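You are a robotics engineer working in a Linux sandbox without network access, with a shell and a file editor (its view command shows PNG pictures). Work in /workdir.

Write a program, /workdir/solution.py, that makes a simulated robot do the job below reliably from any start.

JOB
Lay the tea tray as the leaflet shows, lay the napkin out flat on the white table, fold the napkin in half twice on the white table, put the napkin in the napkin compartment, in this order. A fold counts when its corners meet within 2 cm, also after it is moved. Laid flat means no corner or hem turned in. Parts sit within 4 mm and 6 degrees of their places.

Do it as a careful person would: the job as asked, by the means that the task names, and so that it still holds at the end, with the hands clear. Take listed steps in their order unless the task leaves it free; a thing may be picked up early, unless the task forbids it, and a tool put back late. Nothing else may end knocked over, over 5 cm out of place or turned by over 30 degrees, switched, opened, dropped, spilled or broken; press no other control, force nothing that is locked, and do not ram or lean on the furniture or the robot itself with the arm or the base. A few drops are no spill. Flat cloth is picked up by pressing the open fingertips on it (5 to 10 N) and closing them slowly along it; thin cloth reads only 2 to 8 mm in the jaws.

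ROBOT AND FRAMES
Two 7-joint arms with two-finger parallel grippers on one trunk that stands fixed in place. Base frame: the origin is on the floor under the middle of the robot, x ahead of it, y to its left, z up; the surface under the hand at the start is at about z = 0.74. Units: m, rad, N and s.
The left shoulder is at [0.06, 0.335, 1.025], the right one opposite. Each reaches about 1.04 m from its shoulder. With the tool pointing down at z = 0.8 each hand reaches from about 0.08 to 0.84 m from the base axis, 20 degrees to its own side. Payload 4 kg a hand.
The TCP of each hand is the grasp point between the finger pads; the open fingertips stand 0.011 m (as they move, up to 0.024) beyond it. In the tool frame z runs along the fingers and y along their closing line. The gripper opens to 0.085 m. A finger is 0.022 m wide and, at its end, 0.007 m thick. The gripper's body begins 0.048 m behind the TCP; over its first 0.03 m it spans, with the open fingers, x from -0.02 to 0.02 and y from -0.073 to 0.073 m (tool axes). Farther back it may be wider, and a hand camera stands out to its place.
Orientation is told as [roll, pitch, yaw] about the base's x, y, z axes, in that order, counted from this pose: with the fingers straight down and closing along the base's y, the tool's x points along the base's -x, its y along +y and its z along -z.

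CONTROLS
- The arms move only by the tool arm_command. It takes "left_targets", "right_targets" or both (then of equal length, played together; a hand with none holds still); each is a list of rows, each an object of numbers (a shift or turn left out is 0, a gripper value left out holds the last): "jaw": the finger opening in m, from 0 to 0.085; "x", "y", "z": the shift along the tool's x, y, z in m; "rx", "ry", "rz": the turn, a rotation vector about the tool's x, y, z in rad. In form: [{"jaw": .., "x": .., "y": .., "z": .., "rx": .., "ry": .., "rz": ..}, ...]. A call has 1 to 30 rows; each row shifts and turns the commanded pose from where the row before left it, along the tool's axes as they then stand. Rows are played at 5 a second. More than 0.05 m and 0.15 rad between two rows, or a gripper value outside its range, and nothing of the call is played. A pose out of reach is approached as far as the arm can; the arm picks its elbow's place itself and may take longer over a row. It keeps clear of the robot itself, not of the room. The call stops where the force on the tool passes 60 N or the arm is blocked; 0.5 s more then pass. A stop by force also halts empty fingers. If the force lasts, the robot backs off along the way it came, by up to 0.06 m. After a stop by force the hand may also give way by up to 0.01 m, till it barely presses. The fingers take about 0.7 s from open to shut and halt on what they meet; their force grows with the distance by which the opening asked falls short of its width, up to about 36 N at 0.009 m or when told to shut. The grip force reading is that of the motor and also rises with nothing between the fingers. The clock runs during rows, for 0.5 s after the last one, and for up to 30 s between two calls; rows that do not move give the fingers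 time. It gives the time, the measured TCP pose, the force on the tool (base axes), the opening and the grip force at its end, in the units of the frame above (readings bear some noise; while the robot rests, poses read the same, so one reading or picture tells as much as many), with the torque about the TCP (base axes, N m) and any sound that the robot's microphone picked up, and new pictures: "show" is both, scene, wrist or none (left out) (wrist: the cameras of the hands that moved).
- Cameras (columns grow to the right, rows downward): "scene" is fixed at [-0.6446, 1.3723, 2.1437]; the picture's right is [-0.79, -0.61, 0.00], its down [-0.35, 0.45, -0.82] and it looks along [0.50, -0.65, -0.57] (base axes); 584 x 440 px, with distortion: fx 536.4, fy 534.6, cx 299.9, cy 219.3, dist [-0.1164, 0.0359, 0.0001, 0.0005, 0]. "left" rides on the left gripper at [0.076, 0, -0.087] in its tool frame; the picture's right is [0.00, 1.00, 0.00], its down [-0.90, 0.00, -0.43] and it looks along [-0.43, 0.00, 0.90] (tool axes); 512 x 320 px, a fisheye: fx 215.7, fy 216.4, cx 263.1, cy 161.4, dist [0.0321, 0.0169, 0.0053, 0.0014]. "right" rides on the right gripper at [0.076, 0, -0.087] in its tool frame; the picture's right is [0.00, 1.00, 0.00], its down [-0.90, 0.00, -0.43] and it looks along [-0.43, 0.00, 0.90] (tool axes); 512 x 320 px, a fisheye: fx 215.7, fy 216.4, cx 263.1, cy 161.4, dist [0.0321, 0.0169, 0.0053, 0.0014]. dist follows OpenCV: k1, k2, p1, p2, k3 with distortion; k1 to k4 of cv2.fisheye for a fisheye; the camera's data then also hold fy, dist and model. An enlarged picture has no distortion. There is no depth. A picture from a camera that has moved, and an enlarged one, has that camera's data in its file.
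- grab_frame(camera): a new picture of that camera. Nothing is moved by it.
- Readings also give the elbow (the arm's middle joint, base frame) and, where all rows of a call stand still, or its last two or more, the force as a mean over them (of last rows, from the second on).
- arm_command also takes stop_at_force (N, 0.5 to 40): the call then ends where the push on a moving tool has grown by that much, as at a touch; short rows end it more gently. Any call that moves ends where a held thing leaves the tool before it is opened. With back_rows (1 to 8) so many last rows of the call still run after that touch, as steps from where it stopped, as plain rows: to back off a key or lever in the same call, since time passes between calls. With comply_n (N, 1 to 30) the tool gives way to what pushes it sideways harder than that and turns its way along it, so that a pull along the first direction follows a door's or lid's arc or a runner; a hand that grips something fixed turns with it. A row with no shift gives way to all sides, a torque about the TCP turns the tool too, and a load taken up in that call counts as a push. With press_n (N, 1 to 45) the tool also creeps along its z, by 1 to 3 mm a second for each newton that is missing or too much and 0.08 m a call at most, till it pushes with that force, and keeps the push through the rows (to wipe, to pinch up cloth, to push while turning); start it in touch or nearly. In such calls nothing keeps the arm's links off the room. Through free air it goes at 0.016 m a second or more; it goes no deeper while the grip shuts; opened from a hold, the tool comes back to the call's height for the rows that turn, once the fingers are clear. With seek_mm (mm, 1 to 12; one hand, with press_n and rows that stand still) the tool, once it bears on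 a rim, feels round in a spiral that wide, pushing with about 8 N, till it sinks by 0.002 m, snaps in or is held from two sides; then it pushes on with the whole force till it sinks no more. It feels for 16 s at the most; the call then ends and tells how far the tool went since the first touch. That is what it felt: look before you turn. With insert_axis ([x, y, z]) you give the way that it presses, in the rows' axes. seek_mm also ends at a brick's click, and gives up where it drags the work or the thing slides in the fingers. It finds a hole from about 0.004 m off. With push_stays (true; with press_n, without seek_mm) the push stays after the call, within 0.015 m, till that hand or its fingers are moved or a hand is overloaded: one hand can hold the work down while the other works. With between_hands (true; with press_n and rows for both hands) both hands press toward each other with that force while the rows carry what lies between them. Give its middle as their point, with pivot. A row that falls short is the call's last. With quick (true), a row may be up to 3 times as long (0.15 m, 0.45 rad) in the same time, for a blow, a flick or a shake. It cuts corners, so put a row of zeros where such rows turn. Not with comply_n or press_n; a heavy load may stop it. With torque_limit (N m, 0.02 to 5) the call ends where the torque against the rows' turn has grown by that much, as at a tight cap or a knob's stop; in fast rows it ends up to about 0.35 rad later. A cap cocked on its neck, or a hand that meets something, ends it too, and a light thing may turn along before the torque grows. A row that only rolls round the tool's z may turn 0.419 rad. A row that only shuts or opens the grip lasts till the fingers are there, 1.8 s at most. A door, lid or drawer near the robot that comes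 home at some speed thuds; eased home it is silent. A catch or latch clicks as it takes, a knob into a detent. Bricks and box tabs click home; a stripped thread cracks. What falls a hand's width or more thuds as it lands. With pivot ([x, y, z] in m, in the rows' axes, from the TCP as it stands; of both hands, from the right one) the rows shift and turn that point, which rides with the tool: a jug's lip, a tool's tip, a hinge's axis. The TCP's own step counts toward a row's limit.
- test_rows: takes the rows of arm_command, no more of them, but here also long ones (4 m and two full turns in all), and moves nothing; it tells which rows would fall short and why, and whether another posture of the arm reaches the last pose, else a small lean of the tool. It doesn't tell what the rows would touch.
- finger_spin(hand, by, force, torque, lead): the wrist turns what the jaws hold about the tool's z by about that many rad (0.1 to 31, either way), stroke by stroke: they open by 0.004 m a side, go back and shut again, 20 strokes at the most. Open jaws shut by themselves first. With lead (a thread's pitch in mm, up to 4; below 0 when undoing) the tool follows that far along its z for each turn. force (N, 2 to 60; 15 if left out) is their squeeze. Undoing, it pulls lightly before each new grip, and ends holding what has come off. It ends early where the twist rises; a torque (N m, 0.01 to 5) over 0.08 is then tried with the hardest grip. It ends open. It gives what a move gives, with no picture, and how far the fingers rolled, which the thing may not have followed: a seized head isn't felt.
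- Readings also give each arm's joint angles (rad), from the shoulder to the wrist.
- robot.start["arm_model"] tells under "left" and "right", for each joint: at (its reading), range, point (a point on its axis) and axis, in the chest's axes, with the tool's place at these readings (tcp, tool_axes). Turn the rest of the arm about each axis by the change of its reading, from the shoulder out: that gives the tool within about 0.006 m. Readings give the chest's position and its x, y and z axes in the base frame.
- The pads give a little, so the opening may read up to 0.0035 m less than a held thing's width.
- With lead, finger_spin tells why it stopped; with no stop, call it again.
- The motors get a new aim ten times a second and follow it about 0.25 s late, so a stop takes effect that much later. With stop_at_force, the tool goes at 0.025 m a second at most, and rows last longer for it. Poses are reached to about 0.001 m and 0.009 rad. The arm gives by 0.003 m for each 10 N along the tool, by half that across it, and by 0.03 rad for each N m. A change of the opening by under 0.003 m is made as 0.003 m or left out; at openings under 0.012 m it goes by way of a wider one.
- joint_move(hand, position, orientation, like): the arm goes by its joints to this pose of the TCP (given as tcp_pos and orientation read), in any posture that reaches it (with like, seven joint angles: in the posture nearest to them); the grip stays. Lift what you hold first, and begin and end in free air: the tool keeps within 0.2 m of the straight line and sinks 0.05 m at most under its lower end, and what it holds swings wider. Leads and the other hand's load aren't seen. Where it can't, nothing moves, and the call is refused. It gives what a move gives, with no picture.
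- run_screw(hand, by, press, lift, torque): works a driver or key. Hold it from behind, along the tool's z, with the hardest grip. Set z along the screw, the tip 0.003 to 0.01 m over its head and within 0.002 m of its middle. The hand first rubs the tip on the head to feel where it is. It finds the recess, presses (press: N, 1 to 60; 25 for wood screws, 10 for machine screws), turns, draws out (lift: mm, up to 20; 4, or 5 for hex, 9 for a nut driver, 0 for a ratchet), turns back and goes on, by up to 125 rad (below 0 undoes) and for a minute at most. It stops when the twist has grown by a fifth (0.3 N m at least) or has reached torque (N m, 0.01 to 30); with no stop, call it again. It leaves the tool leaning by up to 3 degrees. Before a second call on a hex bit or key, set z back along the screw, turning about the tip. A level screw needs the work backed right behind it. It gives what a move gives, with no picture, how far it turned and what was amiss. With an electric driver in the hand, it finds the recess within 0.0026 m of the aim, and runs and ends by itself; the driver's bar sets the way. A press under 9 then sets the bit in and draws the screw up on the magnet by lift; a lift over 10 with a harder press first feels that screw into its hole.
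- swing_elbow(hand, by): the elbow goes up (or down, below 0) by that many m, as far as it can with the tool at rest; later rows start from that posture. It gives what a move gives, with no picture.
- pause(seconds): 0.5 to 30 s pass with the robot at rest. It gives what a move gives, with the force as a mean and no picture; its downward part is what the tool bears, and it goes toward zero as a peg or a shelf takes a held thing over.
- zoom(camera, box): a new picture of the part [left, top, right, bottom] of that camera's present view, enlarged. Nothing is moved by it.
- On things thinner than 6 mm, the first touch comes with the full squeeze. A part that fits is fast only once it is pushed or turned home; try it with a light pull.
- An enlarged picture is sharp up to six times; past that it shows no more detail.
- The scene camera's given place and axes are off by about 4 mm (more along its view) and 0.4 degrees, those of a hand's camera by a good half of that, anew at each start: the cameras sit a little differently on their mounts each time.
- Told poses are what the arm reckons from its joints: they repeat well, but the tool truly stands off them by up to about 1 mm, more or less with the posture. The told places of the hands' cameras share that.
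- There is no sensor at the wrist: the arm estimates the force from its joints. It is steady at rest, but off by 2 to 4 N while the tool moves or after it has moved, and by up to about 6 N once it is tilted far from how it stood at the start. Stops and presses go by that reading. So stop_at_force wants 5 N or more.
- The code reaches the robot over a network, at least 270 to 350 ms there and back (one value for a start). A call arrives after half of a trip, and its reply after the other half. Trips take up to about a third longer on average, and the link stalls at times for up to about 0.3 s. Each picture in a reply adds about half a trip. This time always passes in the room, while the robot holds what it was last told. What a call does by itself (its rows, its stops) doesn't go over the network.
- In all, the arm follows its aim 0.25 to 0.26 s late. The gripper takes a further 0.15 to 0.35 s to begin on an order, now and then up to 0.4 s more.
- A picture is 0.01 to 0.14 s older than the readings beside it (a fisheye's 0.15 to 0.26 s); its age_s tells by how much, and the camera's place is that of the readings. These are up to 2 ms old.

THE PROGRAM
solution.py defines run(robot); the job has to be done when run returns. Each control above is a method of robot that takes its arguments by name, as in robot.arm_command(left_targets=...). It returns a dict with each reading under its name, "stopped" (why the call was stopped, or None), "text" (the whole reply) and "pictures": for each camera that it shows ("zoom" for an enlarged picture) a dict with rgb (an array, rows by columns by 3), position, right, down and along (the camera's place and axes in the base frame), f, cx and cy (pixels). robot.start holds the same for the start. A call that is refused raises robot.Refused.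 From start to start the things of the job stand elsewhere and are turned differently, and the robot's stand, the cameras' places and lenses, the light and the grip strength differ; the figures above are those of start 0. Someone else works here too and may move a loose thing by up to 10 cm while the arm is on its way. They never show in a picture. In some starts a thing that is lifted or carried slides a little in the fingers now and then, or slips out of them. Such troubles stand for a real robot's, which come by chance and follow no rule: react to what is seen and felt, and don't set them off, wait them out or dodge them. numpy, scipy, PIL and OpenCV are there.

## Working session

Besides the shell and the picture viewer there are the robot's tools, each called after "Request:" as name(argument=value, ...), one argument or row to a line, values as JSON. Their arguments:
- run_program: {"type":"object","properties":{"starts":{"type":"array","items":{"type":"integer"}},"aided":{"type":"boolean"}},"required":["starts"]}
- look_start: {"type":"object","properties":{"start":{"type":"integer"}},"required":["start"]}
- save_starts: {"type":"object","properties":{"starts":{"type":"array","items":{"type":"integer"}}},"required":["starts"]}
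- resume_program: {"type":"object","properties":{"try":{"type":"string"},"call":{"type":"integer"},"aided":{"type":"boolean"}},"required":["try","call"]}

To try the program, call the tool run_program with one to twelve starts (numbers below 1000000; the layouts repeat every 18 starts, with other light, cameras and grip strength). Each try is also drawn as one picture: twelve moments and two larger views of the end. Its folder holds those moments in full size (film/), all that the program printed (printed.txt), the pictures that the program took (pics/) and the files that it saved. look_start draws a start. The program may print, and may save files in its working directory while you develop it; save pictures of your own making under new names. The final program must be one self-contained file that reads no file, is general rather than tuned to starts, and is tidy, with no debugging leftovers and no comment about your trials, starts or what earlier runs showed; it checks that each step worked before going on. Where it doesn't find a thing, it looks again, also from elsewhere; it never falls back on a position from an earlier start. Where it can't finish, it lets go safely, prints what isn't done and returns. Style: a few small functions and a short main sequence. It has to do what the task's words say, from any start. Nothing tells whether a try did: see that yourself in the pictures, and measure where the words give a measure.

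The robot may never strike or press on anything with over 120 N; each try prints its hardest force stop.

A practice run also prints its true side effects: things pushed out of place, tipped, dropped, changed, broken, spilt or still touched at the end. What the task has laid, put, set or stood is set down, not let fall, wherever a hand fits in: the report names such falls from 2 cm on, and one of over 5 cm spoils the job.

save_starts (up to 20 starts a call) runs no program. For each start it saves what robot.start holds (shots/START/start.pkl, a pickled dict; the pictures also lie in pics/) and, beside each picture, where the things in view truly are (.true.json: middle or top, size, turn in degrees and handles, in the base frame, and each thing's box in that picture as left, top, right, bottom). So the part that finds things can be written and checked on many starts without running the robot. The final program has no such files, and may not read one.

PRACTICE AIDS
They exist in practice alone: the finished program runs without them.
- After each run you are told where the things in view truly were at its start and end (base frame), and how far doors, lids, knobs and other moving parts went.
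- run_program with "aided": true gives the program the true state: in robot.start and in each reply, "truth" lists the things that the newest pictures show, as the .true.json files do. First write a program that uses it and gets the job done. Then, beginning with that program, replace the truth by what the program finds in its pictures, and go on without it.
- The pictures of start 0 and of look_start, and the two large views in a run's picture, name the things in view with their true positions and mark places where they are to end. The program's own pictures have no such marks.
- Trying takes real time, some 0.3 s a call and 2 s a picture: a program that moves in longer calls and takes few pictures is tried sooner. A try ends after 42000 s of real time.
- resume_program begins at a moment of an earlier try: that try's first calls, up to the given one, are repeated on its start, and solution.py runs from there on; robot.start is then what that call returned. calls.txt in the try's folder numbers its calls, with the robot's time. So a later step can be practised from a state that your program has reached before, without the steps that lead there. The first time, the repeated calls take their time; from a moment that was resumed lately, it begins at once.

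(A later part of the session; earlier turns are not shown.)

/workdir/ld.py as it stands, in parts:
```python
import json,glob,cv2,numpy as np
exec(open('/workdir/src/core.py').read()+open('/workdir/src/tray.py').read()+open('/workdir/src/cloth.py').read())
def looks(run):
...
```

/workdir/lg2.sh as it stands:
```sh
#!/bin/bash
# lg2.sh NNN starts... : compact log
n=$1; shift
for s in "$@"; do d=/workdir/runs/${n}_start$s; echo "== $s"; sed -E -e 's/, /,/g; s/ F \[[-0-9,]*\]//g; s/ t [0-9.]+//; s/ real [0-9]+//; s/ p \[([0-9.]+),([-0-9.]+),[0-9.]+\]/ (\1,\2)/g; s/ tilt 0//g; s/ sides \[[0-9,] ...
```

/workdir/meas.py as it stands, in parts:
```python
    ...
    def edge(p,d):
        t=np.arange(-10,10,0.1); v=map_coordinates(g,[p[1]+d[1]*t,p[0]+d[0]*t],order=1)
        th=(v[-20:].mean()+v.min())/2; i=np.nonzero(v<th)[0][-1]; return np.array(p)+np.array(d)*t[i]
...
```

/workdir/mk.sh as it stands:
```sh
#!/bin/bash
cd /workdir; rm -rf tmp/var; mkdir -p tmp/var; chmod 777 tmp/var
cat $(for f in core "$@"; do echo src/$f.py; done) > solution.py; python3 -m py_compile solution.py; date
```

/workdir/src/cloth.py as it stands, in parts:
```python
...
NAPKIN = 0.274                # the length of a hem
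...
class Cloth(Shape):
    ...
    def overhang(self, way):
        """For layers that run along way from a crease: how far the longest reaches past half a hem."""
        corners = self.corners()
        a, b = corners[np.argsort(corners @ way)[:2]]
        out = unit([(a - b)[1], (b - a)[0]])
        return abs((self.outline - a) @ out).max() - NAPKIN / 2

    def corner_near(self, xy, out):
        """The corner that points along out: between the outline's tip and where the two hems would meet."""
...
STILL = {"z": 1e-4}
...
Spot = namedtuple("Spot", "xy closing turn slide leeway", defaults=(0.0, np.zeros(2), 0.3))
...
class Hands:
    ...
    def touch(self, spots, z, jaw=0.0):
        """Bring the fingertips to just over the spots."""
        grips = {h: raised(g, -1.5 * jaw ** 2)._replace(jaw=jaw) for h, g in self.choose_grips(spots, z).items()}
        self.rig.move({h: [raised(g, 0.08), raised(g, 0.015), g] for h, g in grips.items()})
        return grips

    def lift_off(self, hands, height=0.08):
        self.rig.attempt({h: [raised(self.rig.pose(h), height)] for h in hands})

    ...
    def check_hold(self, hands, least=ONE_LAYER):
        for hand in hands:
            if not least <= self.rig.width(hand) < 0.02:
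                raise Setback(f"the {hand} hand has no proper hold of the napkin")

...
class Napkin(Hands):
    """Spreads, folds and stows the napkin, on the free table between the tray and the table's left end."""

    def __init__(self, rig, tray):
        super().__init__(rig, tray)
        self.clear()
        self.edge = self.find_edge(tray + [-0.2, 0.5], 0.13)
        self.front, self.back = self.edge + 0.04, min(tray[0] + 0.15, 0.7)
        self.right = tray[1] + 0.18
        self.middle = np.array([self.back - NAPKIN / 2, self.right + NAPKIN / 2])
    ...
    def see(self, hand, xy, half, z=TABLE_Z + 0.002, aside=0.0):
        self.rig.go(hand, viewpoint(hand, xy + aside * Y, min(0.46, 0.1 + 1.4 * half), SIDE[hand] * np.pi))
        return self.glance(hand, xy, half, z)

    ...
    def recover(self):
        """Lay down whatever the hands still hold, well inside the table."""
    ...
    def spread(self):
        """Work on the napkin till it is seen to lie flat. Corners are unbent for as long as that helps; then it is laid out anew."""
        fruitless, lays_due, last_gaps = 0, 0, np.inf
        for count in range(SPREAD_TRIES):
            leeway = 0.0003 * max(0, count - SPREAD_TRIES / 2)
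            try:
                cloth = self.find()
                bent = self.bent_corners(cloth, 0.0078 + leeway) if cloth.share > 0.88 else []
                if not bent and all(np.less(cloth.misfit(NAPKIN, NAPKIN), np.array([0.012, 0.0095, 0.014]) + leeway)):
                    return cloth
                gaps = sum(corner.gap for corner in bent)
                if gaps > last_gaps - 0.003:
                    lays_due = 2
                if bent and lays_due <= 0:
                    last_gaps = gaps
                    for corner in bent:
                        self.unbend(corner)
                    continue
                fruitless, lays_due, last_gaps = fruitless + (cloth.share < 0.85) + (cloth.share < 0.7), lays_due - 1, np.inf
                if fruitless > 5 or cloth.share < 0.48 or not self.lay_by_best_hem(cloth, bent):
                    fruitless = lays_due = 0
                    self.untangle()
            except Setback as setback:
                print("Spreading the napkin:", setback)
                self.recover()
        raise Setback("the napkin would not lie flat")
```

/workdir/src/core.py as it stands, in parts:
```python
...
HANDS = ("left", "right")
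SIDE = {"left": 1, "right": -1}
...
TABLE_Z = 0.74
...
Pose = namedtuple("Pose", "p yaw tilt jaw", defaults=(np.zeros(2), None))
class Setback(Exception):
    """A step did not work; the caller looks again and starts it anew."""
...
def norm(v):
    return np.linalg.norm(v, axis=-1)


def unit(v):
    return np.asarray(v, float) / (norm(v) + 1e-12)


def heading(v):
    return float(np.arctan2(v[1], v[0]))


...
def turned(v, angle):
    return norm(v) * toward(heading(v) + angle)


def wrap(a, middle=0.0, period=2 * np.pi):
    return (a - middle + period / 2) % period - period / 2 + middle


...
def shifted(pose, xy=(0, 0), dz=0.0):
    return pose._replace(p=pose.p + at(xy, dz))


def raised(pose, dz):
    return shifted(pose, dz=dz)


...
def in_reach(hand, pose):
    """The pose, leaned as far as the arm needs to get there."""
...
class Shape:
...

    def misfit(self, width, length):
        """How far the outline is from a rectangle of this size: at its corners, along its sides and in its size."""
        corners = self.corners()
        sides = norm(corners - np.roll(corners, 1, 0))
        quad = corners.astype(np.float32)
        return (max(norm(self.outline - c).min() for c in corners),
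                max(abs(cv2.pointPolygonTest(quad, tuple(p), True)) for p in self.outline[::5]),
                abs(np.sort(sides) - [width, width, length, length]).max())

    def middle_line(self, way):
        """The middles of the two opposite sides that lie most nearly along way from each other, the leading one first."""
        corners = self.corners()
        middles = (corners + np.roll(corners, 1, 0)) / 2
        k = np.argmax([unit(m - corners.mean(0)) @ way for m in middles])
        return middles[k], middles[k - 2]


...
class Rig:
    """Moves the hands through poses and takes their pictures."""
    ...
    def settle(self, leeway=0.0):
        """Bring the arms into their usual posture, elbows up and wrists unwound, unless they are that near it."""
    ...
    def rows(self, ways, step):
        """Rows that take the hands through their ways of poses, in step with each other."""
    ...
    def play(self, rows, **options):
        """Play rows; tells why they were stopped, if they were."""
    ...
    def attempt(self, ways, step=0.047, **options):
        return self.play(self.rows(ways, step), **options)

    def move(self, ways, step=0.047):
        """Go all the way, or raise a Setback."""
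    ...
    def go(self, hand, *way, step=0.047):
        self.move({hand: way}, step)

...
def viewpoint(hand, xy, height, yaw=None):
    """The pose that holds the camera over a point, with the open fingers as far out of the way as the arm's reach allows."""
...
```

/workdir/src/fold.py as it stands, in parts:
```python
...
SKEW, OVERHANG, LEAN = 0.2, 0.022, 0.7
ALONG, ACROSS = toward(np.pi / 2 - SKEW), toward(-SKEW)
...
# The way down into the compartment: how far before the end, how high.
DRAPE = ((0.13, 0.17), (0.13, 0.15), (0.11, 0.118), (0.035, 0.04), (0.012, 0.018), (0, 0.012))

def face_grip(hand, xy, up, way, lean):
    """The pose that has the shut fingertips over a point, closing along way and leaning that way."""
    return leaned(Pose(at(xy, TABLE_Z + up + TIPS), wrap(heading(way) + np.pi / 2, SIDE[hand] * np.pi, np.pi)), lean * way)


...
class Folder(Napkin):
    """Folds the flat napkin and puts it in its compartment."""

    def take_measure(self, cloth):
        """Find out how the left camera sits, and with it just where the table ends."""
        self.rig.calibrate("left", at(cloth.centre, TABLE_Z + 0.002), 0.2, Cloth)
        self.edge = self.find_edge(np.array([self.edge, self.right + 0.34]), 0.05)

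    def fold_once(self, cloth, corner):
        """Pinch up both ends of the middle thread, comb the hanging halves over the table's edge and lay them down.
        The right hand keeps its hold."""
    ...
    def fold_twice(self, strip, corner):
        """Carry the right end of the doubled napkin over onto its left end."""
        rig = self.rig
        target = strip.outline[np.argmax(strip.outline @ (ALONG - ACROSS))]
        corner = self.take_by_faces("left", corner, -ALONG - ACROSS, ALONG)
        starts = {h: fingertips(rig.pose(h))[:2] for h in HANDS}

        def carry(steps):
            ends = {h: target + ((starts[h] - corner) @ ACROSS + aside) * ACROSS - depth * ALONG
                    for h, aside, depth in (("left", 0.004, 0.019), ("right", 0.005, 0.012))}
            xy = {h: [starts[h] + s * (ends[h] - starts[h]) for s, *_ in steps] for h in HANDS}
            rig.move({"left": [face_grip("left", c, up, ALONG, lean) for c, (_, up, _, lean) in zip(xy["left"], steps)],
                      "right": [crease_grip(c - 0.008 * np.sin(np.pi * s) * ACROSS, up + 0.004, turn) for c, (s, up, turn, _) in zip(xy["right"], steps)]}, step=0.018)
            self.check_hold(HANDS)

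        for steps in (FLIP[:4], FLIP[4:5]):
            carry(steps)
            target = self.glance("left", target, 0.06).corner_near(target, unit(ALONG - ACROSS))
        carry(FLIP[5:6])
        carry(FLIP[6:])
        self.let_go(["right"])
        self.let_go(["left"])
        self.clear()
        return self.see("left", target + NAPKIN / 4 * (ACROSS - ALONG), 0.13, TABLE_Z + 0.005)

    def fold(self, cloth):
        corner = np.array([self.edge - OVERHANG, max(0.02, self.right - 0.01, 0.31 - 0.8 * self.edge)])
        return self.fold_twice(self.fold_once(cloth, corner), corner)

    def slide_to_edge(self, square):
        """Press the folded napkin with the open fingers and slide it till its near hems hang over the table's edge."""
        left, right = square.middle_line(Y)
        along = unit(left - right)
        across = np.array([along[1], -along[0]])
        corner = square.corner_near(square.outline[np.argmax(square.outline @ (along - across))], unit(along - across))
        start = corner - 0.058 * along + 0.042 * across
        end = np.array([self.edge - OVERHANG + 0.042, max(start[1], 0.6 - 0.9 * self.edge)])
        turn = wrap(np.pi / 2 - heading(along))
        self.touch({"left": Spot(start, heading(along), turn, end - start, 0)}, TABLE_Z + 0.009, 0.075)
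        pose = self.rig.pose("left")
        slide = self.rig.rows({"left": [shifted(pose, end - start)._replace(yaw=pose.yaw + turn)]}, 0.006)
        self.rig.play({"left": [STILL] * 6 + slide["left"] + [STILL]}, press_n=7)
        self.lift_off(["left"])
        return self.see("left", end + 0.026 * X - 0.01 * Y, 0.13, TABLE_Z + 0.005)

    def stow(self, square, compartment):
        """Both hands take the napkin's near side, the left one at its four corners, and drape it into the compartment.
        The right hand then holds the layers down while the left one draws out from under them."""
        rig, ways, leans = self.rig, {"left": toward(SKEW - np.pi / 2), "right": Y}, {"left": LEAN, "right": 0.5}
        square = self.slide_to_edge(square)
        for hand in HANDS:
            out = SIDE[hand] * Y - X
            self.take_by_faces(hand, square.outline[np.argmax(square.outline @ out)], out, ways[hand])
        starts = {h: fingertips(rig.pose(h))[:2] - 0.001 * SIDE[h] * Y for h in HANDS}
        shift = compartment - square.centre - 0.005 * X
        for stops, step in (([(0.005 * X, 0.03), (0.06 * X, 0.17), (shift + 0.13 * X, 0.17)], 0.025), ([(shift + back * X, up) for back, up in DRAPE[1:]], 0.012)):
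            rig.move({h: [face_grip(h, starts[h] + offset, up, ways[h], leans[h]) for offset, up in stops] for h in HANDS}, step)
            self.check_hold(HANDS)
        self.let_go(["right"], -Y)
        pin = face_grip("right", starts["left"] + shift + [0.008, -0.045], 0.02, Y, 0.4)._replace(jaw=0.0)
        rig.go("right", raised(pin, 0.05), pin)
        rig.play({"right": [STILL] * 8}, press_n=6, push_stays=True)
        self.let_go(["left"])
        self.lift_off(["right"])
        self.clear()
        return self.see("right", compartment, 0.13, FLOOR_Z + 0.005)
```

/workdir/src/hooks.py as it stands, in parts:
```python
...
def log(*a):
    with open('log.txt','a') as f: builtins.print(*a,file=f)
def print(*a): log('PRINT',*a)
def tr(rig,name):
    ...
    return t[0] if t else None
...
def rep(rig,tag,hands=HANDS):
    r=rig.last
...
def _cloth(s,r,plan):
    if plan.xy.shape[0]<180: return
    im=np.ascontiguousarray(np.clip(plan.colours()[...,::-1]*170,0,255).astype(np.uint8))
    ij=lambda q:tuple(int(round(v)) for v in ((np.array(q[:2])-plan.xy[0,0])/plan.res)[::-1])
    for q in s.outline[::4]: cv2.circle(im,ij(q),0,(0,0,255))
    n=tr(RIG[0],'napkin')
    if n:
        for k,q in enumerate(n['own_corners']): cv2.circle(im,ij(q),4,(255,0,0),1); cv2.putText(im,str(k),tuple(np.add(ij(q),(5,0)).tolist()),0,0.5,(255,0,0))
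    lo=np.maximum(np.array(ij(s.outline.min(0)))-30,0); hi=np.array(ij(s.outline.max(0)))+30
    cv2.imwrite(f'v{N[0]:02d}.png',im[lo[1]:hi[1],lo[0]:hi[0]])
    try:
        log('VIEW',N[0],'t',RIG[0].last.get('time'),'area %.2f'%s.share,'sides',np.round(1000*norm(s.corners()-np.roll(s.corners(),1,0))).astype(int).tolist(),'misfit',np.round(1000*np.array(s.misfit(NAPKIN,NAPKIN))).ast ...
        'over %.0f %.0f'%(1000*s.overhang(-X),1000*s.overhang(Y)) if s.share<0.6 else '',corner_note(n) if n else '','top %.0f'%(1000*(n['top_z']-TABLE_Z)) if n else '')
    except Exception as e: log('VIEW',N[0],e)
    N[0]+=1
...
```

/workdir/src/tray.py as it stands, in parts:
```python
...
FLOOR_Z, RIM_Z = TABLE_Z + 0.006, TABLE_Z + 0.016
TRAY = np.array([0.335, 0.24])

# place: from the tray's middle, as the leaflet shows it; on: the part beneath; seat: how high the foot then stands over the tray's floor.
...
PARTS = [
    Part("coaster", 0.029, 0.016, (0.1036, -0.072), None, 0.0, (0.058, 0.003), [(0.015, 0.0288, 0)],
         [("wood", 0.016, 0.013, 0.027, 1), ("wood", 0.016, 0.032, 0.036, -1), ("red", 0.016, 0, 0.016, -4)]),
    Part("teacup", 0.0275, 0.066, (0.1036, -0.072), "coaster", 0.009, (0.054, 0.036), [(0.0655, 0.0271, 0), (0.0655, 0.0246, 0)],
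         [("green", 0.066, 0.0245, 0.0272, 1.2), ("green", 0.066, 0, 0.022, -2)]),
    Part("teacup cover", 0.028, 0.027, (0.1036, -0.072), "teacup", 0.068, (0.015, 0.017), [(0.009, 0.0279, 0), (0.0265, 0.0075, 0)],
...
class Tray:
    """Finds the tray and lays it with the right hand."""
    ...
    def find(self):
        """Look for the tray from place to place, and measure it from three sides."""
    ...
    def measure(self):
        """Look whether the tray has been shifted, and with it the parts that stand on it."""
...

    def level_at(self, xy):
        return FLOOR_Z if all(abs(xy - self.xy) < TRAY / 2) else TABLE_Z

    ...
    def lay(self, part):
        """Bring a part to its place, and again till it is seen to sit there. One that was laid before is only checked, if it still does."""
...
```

View /workdir/tmp/a.png

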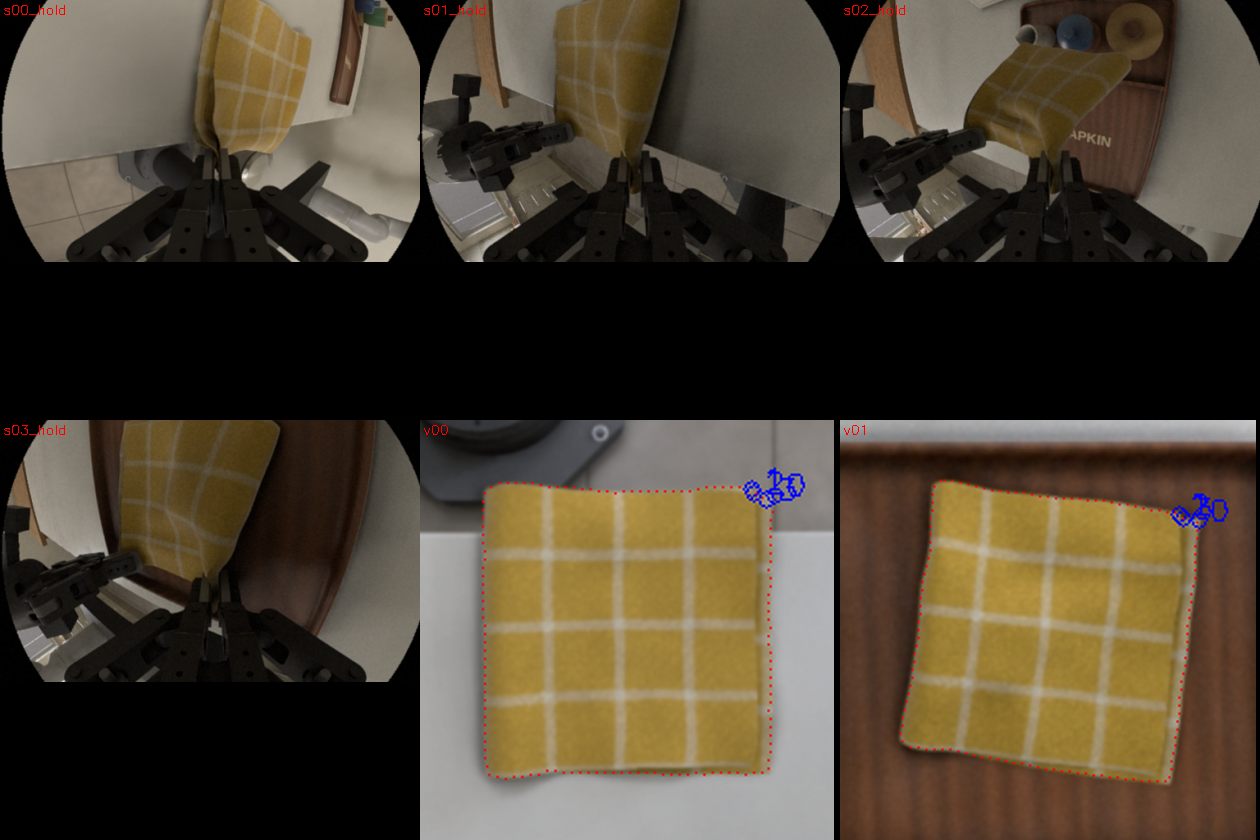

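```bash
cd /workdir; cat src/k1.py; python3 - <<'E'
def sub(path, old, new):
    s=open(path).read(); assert s.count(old)==1, (path, old[:50], s.count(old)); open(path,'w').write(s.replace(old,new))
F='src/fold.py'
sub(F,'DRAPE = ((0.13, 0.17), (0.13, 0.15), (0.11, 0.118), (0.035, 0.04), (0.012, 0.018), (0, 0.012))','DRAPE = ((0.1, 0.17), (0.085, 0.118), (0.03, 0.04), (0.012, 0.018), (0, 0.012))')
sub(F,'''        for stops, step in (([(0.005 * X, 0.03), (0.06 * X, 0.17), (shift + 0.13 * X, 0.17)], 0.025), ([(shift + back * X, up) for back, up in DRAPE[1:]], 0.012)):
            rig.move({h: [face_grip(h, starts[h] + offset, up, ways[h], leans[h]) for offset, up in stops] for h in HANDS}, step)
            self.check_hold(HANDS)
''','''        path = [(0.005 * X, 0.03), (0.06 * X, 0.17)] + [(shift + back * X, up) for back, up in DRAPE]
        for stops, step in ((path[:2], 0.02), (path[2:3], 0.025), (path[3:], 0.012)):
            rig.move({h: [face_grip(h, starts[h] + offset, up, ways[h], leans[h]) for offset, up in stops] for h in HANDS}, step)
            self.check_hold(HANDS)
''')
s=open(F).read()
a=s.index('    def slide_to_edge'); b=s.index('    def stow')
s=s[:a]+'''    def slide(self, square):
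        """Press the folded napkin with the open fingers and slide it so that its near side hangs over the table's edge."""
        left, right = square.middle_line(Y)
        along = unit(left - right)
        across = np.array([along[1], -along[0]])
        corner = square.corner_near(square.farthest(along - across), unit(along - across))
        start = corner - 0.058 * along + 0.042 * across
        end = np.array([self.edge - OVERHANG + 0.042, max(start[1], 0.6 - 0.9 * self.edge)])
        turn = wrap(np.pi / 2 - heading(along))
        self.touch({"left": Spot(start, heading(along), turn, end - start, 0)}, TABLE_Z + 0.009, 0.075)
        pose = self.rig.pose("left")
        slide = self.rig.rows({"left": [shifted(pose, end - start)._replace(yaw=pose.yaw + turn)]}, 0.006)
        self.rig.play({"left": [STILL] * 6 + slide["left"] + [STILL]}, press_n=7)
        self.lift_off(["left"])
        return self.see("left", end + 0.026 * X - 0.01 * Y, 0.13, TABLE_Z + 0.005)

    def slide_to_edge(self, square):
        for _ in range(3):
            square = self.slide(square)
            if abs(np.sort(square.corners()[:, 0])[:2] - self.edge + OVERHANG).max() < 0.008:
                return square
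        raise Setback("the folded napkin would not slide to the table's edge")

'''+s[b:]
s=s.replace('square.outline[np.argmax(square.outline @ out)]','square.farthest(out)').replace('strip.outline[np.argmax(strip.outline @ (ALONG - ACROSS))]','strip.farthest(ALONG - ACROSS)')
s=s.replace('''        return self.see("right", compartment, 0.13, FLOOR_Z + 0.005)
''','''        square = self.see("right", compartment, 0.13, FLOOR_Z + 0.005)
        self.check_folds(square)
        if (abs(square.outline - compartment) > COMPARTMENT / 2).any():
            raise Setback("the napkin is not all in its compartment")
''')
s=s.replace('''    def fold(self, cloth):
        corner = np.array([self.edge - OVERHANG, max(0.02, self.right - 0.01, 0.31 - 0.8 * self.edge)])
        return self.fold_twice(self.fold_once(cloth, corner), corner)
''','''    def check_folds(self, square):
        """Layers that have shifted on each other make the outline longer than half a hem, or notch its corner."""
        over = square.sides() - NAPKIN / 2
        faults = (over.max(), (over[:2] + over[2:]).max() / 2, -over.min(), square.misfit(NAPKIN / 2)[0])
        if any(np.greater(faults, np.array([0.0105, 0.007, 0.016, 0.012]) + self.leeway)):
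            raise Setback("the corners of the folded napkin do not meet")

    def fold(self, cloth):
        self.take_measure(cloth)
        corner = np.array([self.edge - OVERHANG, max(0.02, self.right - 0.01, 0.31 - 0.8 * self.edge)])
        strip = self.fold_once(self.find(), corner)
        if abs(strip.share - 0.5) > 0.05 or strip.overhang(-ACROSS) > 0.008 + self.leeway:
            raise Setback("the first fold is not in the middle")
        square = self.fold_twice(strip, corner)
        self.check_folds(square)
        return square
''')
s=s.replace('''    """Folds the flat napkin and puts it in its compartment."""
''','''    """Folds the flat napkin and puts it in its compartment; leeway is added to what the checks of the folds allow."""

    def __init__(self, rig, tray, leeway):
        super().__init__(rig, tray)
        self.leeway = leeway
''')
open(F,'w').write(s)
K='src/core.py'
sub(K,'''    def misfit(self, width, length):
        """How far the outline is from a rectangle of this size: at its corners, along its sides and in its size."""
        corners = self.corners()
        sides = norm(corners - np.roll(corners, 1, 0))
        quad = corners.astype(np.float32)
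        return (max(norm(self.outline - c).min() for c in corners),
                max(abs(cv2.pointPolygonTest(quad, tuple(p), True)) for p in self.outline[::5]),
                abs(np.sort(sides) - [width, width, length, length]).max())
''','''    def sides(self):
        return norm(self.corners() - np.roll(self.corners(), 1, 0))

    def farthest(self, way):
        return self.outline[np.argmax(self.outline @ way)]

    def misfit(self, side):
        """How far the outline is from a square with this side: at its corners, along its sides and in its size."""
        corners = self.corners()
        return (max(norm(self.outline - c).min() for c in corners),
                max(abs(cv2.pointPolygonTest(corners.astype(np.float32), tuple(p), True)) for p in self.outline[::5]),
                abs(self.sides() - side).max())
''')
sub('src/cloth.py','cloth.misfit(NAPKIN, NAPKIN)','cloth.misfit(NAPKIN)')
sub('src/cloth.py','"""Spreads, folds and stows the napkin, on the free table','"""Spreads the napkin, on the free table')
sub('src/hooks.py','s.misfit(NAPKIN,NAPKIN)','s.misfit(NAPKIN)')
sub('src/tray.py','''TRAY = np.array([0.335, 0.24])
''','''TRAY, COMPARTMENT = np.array([0.335, 0.24]), np.array([0.198, 0.224])
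''')
sub('src/tray.py','''    def level_at(self, xy):''','''    def compartment(self):
        return self.xy + turned(-0.06 * X, self.yaw)

    def level_at(self, xy):''')
open('src/main.py','w').write('''

# ---------------------------------------------------------------- the job

def put_napkin_away(rig, tray):
    """Lay the napkin flat, fold it twice and stow it; after a setback all three are done anew."""
    for count in range(5):
        napkin = Folder(rig, tray.xy, 0.0015 * count)
        cloth = napkin.spread()
        try:
            square = napkin.fold(cloth)
            tray.measure()
            napkin.stow(square, tray.compartment())
            return
        except Setback as setback:
            print("Folding and stowing the napkin:", setback)
            napkin.recover()
    raise Setback("the napkin could not be folded and stowed")


def check_tray(tray):
    """Look once more at the parts that show from above, and set right any that has been shifted."""
    tray.measure()
    for part in PARTS:
        if all(other.on != part.name for other in PARTS):
            tray.lay(part)


def run(robot):
    rig = Rig(robot)
    left_to_do = ["lay the tea tray", "lay the napkin flat, fold it twice and put it in its compartment", "check the tray"]
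    try:
        rig.settle()
        rig.go("left", Pose(np.array([0.42, 0.5, 1.05]), np.pi, jaw=0.085))
        tray = Tray(rig)
        for part in PARTS:
            tray.lay(part)
        left_to_do.pop(0)
        put_napkin_away(rig, tray)
        left_to_do.pop(0)
        check_tray(tray)
        print("The tray is laid and the folded napkin lies in its compartment.")
    except Setback as setback:
        print(f"Stopped, as {setback}. Not done:", "; ".join(left_to_do))
    rig.attempt({h: [raised(rig.pose(h), max(0.02, TABLE_Z + 0.3 - rig.pose(h).p[2]))._replace(jaw=0.085)] for h in HANDS})
''')
E
sed -i 's/misfit(NAPKIN,NAPKIN)/misfit(NAPKIN)/' tmp/tr.py
```

```text
def run(robot):
    global TABLE_Z
    rig=Rig(robot)
    tray=np.array(tr(rig,'white table')['top'][:2])-[0.14,0.2]; log(tray)
    rig.settle()
    globals()['snap']=lambda *a:None; globals()['rep']=lambda *a:None; globals()['_order']=lambda *a:None
    nap=Folder(rig,tray)
    rig.reply=robot.start
    TABLE_Z+=0.045
    nap.check_hold=lambda *a:None
    class Fake(Cloth):
        def __init__(s,c): s.c=np.array(c); s.outline=s.c; s.centre=s.c.mean(0)
        def corners(s): return s.c
        def middle_row(s,*a): return [nap.middle+0.121*Y,nap.middle-0.121*Y]
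        def corner_near(s,xy,out): return xy
    def pinch(spots,**k):
        grips=nap.choose_grips(spots,TABLE_Z+0.03); rig.move({h:[raised(g,0.1),g._replace(jaw=0)] for h,g in grips.items()})
        return {h: Pose(rig.pose(h).p, wrap(spots[h].closing + np.pi / 2, grips[h].yaw, np.pi) + spots[h].turn) for h in grips}
    nap.pinch=pinch
    K=np.array([nap.edge - OVERHANG, max(0.02, nap.right - 0.01, 0.31 - 0.8 * nap.edge)])
    quad=lambda o,a,b:[o,o+a,o+a+b,o+b]
    K2=K+0.274*ALONG; K3=np.array([nap.edge-OVERHANG,max(K2[1],0.66-0.9*nap.edge)])
    views=[quad(K,0.274*ALONG,0.137*ACROSS),quad(K2,-0.137*ALONG,0.137*ACROSS),quad(K3,-0.137*Y,0.137*X),quad(K3,-0.137*Y,0.137*X)]
    def see(hand,xy,half,z=0):
        rig.go(hand, viewpoint(hand, xy, min(0.46, 0.1 + 1.4 * half), SIDE[hand] * np.pi)); return Fake(views.pop(0))
    nap.see=see; nap.glance=lambda *a: Fake(views[0])
    play=rig.play; rig.play=lambda rows,press_n=None,**k: play(rows,**k)
    move=rig.move
    def mv(ways,step=0.047):
        for h,w in ways.items():
            e=max(norm(in_reach(h,p).tilt-p.tilt) for p in w)
            if e>0.05: log('  leaned',h,'%.2f'%e,np.round(w[-1].p,2).tolist())
        move(ways,step)
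    rig.move=mv
    try:
        nap.stow(nap.fold(Fake(views[0])),tray-0.06*X)
        log('OK')
    except Setback as e:
        log('SETBACK',e)
```

```bash
cd /workdir; cat > src/k2.py <<'E'
def run(robot):
    rig=Rig(robot)
    tray=np.array(tr(rig,'white table')['top'][:2])-[0.14,0.2]; log(tray)
    rig.settle()
    nap=Folder(rig,tray,0)
    rig.reply=robot.start
    nap.check_hold=lambda hands,*a: rep(rig,'hold',hands)
    nap.check_folds=lambda *a:None
    class Fake(Cloth):
        def __init__(s,c): s.c=np.array(c); s.outline=s.c; s.centre=s.c.mean(0)
        def corners(s): return s.c
        def corner_near(s,xy,out): return xy
    quad=lambda o,a,b:[o,o+a,o+a+b,o+b]
    K=np.array([nap.edge - OVERHANG, max(0.02, nap.right - 0.01, 0.31 - 0.8 * nap.edge)])
    K2=K+0.274*ALONG; K3=np.array([nap.edge-OVERHANG,max(K2[1],0.66-0.9*nap.edge)])
    sq=Fake(quad(K3,-0.137*Y,0.137*X))
    def see(hand,xy,half,z=0):
        rig.go(hand, viewpoint(hand, xy, min(0.46, 0.1 + 1.4 * half), SIDE[hand] * np.pi)); return Fake([xy])
    nap.see=see; nap.glance=lambda *a: sq; nap.slide_to_edge=lambda s: sq
    see('left',sq.centre,0.13)
    rig.go('right',viewpoint('right',tray+[0.04,-0.02],0.45,-np.pi))
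    move=rig.move
    def mv(ways,step=0.047):
        for h,w in ways.items():
            e=max(norm(in_reach(h,p).tilt-p.tilt) for p in w)
            if e>0.05: log('  leaned',h,'%.2f'%e,np.round(w[-1].p,2).tolist())
        move(ways,step)
        for h,w in ways.items():
            e=norm(rig.pose(h).p-w[-1].p)
            if e>0.003: log('  off',h,'%.3f'%e,np.round(w[-1].p,2).tolist())
    rig.move=mv
    try:
        nap.stow(sq,tray-0.06*X)
        log('OK')
    except Setback as e:
        log('SETBACK',e)
E
./mk.sh tray cloth fold hooks k2
```

```text
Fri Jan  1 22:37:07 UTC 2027
```

Request:
run_program(
  starts=[0,14,7,11],
  aided=true,
)

```text
start 0: the program ran to its end; ended at 75 s after 27 calls; force stops 0; side effects: none; picture: runs/068_start0/film.png
truly, at the start (base frame, m): coaster middle [0.31, -0.322, 0.748], turned 69.0 degrees; teacup middle [0.455, -0.35, 0.773], turned 64.0 degrees; teacup cover middle [0.455, -0.486, 0.753], turned 114.0 degrees; sugar pot middle [0.655, -0.3, 0.761], turned -74.0 degrees; sugar pot lid middle [0.302, -0.48, 0.753], turned 175.0 degrees; creamer middle [0.635, -0.384, 0.766], turned 82.0 degrees; napkin middle [0.447, 0.116, 0.761], its own corners [[0.492, 0.134, 0.741], [0.442, 0.212, 0.745], [0.367, 0.141, 0.741], [0.504, 0.073, 0.741]], 21% lying open; white table top [0.595, 0.07, 0.74], turned 90.0 degrees; napkin compartment top [0.395, -0.13, 0.746], turned -90.0 degrees; leaflet middle [0.773, 0.061, 0.873], turned -95.0 degrees; tea tray middle [0.455, -0.13, 0.749], turned -90.0 degrees
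truly, at the end (base frame, m): coaster middle [0.31, -0.322, 0.748], turned 69.0 degrees; teacup middle [0.455, -0.35, 0.773], turned 64.0 degrees; teacup cover middle [0.455, -0.486, 0.753], turned 114.0 degrees; sugar pot middle [0.655, -0.3, 0.761], turned -74.0 degrees; sugar pot lid middle [0.302, -0.48, 0.753], turned 175.0 degrees; creamer middle [0.635, -0.384, 0.766], turned 82.0 degrees; napkin middle [0.447, 0.116, 0.761], its own corners [[0.492, 0.134, 0.741], [0.442, 0.212, 0.745], [0.367, 0.141, 0.741], [0.504, 0.073, 0.741]], 21% lying open; white table top [0.595, 0.07, 0.74], turned 90.0 degrees; napkin compartment top [0.395, -0.13, 0.746], turned -90.0 degrees; tea tray middle [0.455, -0.13, 0.749], turned -90.0 degrees

start 14: the program ran to its end; ended at 85 s after 28 calls; force stops 0; side effects: none; picture: runs/068_start14/film.png
truly, at the start (base frame, m): coaster middle [0.329, -0.363, 0.748], turned -114.0 degrees; teacup middle [0.715, -0.354, 0.773], turned -164.0 degrees; teacup cover middle [0.391, -0.474, 0.753], turned 169.0 degrees; sugar pot middle [0.52, -0.403, 0.761], turned 62.0 degrees; sugar pot lid middle [0.422, -0.603, 0.753], turned 0.0 degrees; creamer middle [0.501, -0.56, 0.766], turned 145.0 degrees; napkin middle [0.494, 0.122, 0.758], its own corners [[0.535, 0.169, 0.741], [0.501, 0.224, 0.741], [0.412, 0.097, 0.741], [0.596, 0.047, 0.741]], 26% lying open; white table top [0.595, 0.02, 0.74], turned 90.0 degrees; napkin compartment top [0.395, -0.18, 0.746], turned -90.0 degrees; tea tray middle [0.455, -0.18, 0.749], turned -90.0 degrees; leaflet middle [0.78, -0.065, 0.873], turned -99.0 degrees
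truly, at the end (base frame, m): coaster middle [0.329, -0.363, 0.748], turned -114.0 degrees; teacup middle [0.715, -0.354, 0.773], turned -164.0 degrees; teacup cover middle [0.391, -0.474, 0.753], turned 169.0 degrees; sugar pot middle [0.52, -0.403, 0.761], turned 62.0 degrees; sugar pot lid middle [0.422, -0.603, 0.753], turned 0.0 degrees; creamer middle [0.501, -0.56, 0.766], turned 145.0 degrees; napkin middle [0.494, 0.122, 0.758], its own corners [[0.535, 0.169, 0.741], [0.501, 0.224, 0.741], [0.412, 0.097, 0.741], [0.596, 0.047, 0.741]], 26% lying open; white table top [0.595, 0.02, 0.74], turned 90.0 degrees; napkin compartment top [0.395, -0.18, 0.746], turned -90.0 degrees; tea tray middle [0.455, -0.18, 0.749], turned -90.0 degrees

start 7: the program ran to its end; ended at 68 s after 26 calls; force stops 0; side effects: none; picture: runs/068_start7/film.png
truly, at the start (base frame, m): coaster middle [0.618, -0.35, 0.748], turned -149.0 degrees; teacup middle [0.797, -0.225, 0.773], turned -95.0 degrees; teacup cover middle [0.496, -0.379, 0.753], turned 51.0 degrees; sugar pot middle [0.604, -0.241, 0.761], turned 2.0 degrees; sugar pot lid middle [0.63, -0.475, 0.753], turned 136.0 degrees; creamer middle [0.423, -0.244, 0.766], turned 80.0 degrees; napkin middle [0.423, 0.24, 0.76], its own corners [[0.477, 0.258, 0.741], [0.423, 0.329, 0.744], [0.374, 0.301, 0.741], [0.437, 0.124, 0.778]], 24% lying open; white table top [0.645, 0.12, 0.74], turned 90.0 degrees; napkin compartment top [0.445, -0.08, 0.746], turned -90.0 degrees; tea tray middle [0.505, -0.08, 0.749], turned -90.0 degrees; leaflet middle [0.862, 0.088, 0.873], turned -90.0 degrees
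truly, at the end (base frame, m): coaster middle [0.618, -0.35, 0.748], turned -149.0 degrees; teacup middle [0.797, -0.225, 0.773], turned -95.0 degrees; teacup cover middle [0.496, -0.379, 0.753], turned 51.0 degrees; sugar pot middle [0.604, -0.241, 0.761], turned 2.0 degrees; sugar pot lid middle [0.63, -0.475, 0.753], turned 136.0 degrees; creamer middle [0.423, -0.244, 0.766], turned 80.0 degrees; napkin middle [0.423, 0.24, 0.76], its own corners [[0.477, 0.258, 0.741], [0.423, 0.329, 0.744], [0.374, 0.301, 0.741], [0.437, 0.124, 0.778]], 24% lying open; white table top [0.645, 0.12, 0.74], turned 90.0 degrees; napkin compartment top [0.445, -0.08, 0.746], turned -90.0 degrees; tea tray middle [0.505, -0.08, 0.749], turned -90.0 degrees

start 11: the program ran to its end; ended at 90 s after 29 calls; force stops 0; side effects: none; picture: runs/068_start11/film.png
truly, at the start (base frame, m): coaster middle [0.495, -0.422, 0.748], turned -164.0 degrees; teacup middle [0.682, -0.505, 0.773], turned -80.0 degrees; teacup cover middle [0.427, -0.532, 0.753], turned 66.0 degrees; sugar pot middle [0.569, -0.51, 0.761], turned -166.0 degrees; sugar pot lid middle [0.647, -0.429, 0.753], turned -12.0 degrees; creamer middle [0.535, -0.599, 0.766], turned -174.0 degrees; napkin middle [0.521, 0.013, 0.762], its own corners [[0.576, 0.033, 0.741], [0.522, 0.092, 0.743], [0.476, 0.076, 0.744], [0.513, -0.061, 0.769]], 23% lying open; white table top [0.645, -0.03, 0.74], turned 90.0 degrees; napkin compartment top [0.445, -0.23, 0.746], turned -90.0 degrees; tea tray middle [0.505, -0.23, 0.749], turned -90.0 degrees
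truly, at the end (base frame, m): coaster middle [0.495, -0.422, 0.748], turned -164.0 degrees; teacup middle [0.682, -0.505, 0.773], turned -80.0 degrees; teacup cover middle [0.427, -0.532, 0.753], turned 66.0 degrees; sugar pot middle [0.569, -0.51, 0.761], turned -166.0 degrees; sugar pot lid middle [0.647, -0.429, 0.753], turned -12.0 degrees; creamer middle [0.535, -0.599, 0.766], turned -174.0 degrees; napkin middle [0.521, 0.013, 0.762], its own corners [[0.576, 0.033, 0.741], [0.522, 0.092, 0.743], [0.476, 0.076, 0.744], [0.513, -0.061, 0.769]], 23% lying open; white table top [0.645, -0.03, 0.74], turned 90.0 degrees; napkin compartment top [0.445, -0.23, 0.746], turned -90.0 degrees; tea tray middle [0.505, -0.23, 0.749], turned -90.0 degrees
```

```bash
cd /workdir; ./lg2.sh 068 0 14 7 11
```

```text
== 0
[ 0.455 -0.13 ]
edge err 2.0
DO stow
hold | l jaw 0.0 (0.229,0.434) yaw 191 tilt 40
hold | r jaw 0.0 (0.232,0.304) yaw -180 tilt 40
hold | l jaw 0.0 (0.288,0.435) yaw 192 tilt 40 | r jaw 0.0 (0.292,0.309) yaw -180 tilt 29
hold | l jaw 0.0 (0.425,-0.068) yaw 191 tilt 40 | r jaw 0.0 (0.43,-0.191) yaw -180 tilt 29
  swing [0.21,-0.47,1.39] -> [0.2,-0.38,1.42]
hold | l jaw 0.0 (0.325,-0.065) yaw 192 tilt 40 | r jaw 0.0 (0.328,-0.19) yaw -180 tilt 28
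  swing [0.31,-0.48,1.33] -> [0.31,-0.41,1.35]
OK
== 14
[ 0.455 -0.18 ]
edge err -0.0
DO stow
hold | l jaw 0.0 (0.227,0.436) yaw 192 tilt 40
hold | r jaw 0.0 (0.23,0.306) yaw -180 tilt 40
hold | l jaw 0.0 (0.287,0.436) yaw 192 tilt 40 | r jaw 0.0 (0.29,0.311) yaw -180 tilt 29
hold | l jaw 0.0 (0.426,-0.116) yaw 192 tilt 40 | r jaw 0.0 (0.427,-0.241) yaw -180 tilt 29
  swing [0.2,-0.51,1.38] -> [0.2,-0.42,1.41]
hold | l jaw 0.0 (0.326,-0.116) yaw 191 tilt 40 | r jaw 0.0 (0.329,-0.241) yaw -180 tilt 28
  swing [0.28,-0.51,1.33] -> [0.3,-0.43,1.36]
  swing [0.31,-0.39,1.36] -> [0.31,-0.35,1.36]
OK
== 7
[ 0.505 -0.08 ]
edge err 2.0
DO stow
hold | l jaw 0.0 (0.28,0.389) yaw 191 tilt 40
hold | r jaw 0.0 (0.283,0.259) yaw -180 tilt 40
hold | l jaw 0.0 (0.34,0.388) yaw 191 tilt 40 | r jaw 0.0 (0.344,0.263) yaw -180 tilt 29
hold | l jaw 0.0 (0.476,-0.016) yaw 191 tilt 40 | r jaw 0.0 (0.481,-0.14) yaw -180 tilt 29
  swing [0.26,-0.41,1.39] -> [0.24,-0.31,1.4]
hold | l jaw 0.0 (0.377,-0.017) yaw 191 tilt 41 | r jaw 0.0 (0.38,-0.141) yaw -180 tilt 29
OK
== 11
[ 0.505 -0.23 ]
edge err 2.0
DO stow
hold | l jaw 0.0 (0.279,0.389) yaw 191 tilt 40
hold | r jaw 0.0 (0.282,0.259) yaw -180 tilt 41
hold | l jaw 0.0 (0.339,0.388) yaw 191 tilt 40 | r jaw 0.0 (0.342,0.264) yaw -180 tilt 29
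hold | l jaw 0.0 (0.478,-0.166) yaw 192 tilt 40 | r jaw 0.0 (0.478,-0.29) yaw -180 tilt 29
  swing [0.22,-0.48,1.38] -> [0.23,-0.43,1.4]
hold | l jaw 0.0 (0.376,-0.167) yaw 191 tilt 40 | r jaw 0.0 (0.379,-0.29) yaw -180 tilt 28
  swing [0.28,-0.5,1.34] -> [0.29,-0.48,1.34]
  swing [0.31,-0.42,1.35] -> [0.31,-0.39,1.36]
OK
```

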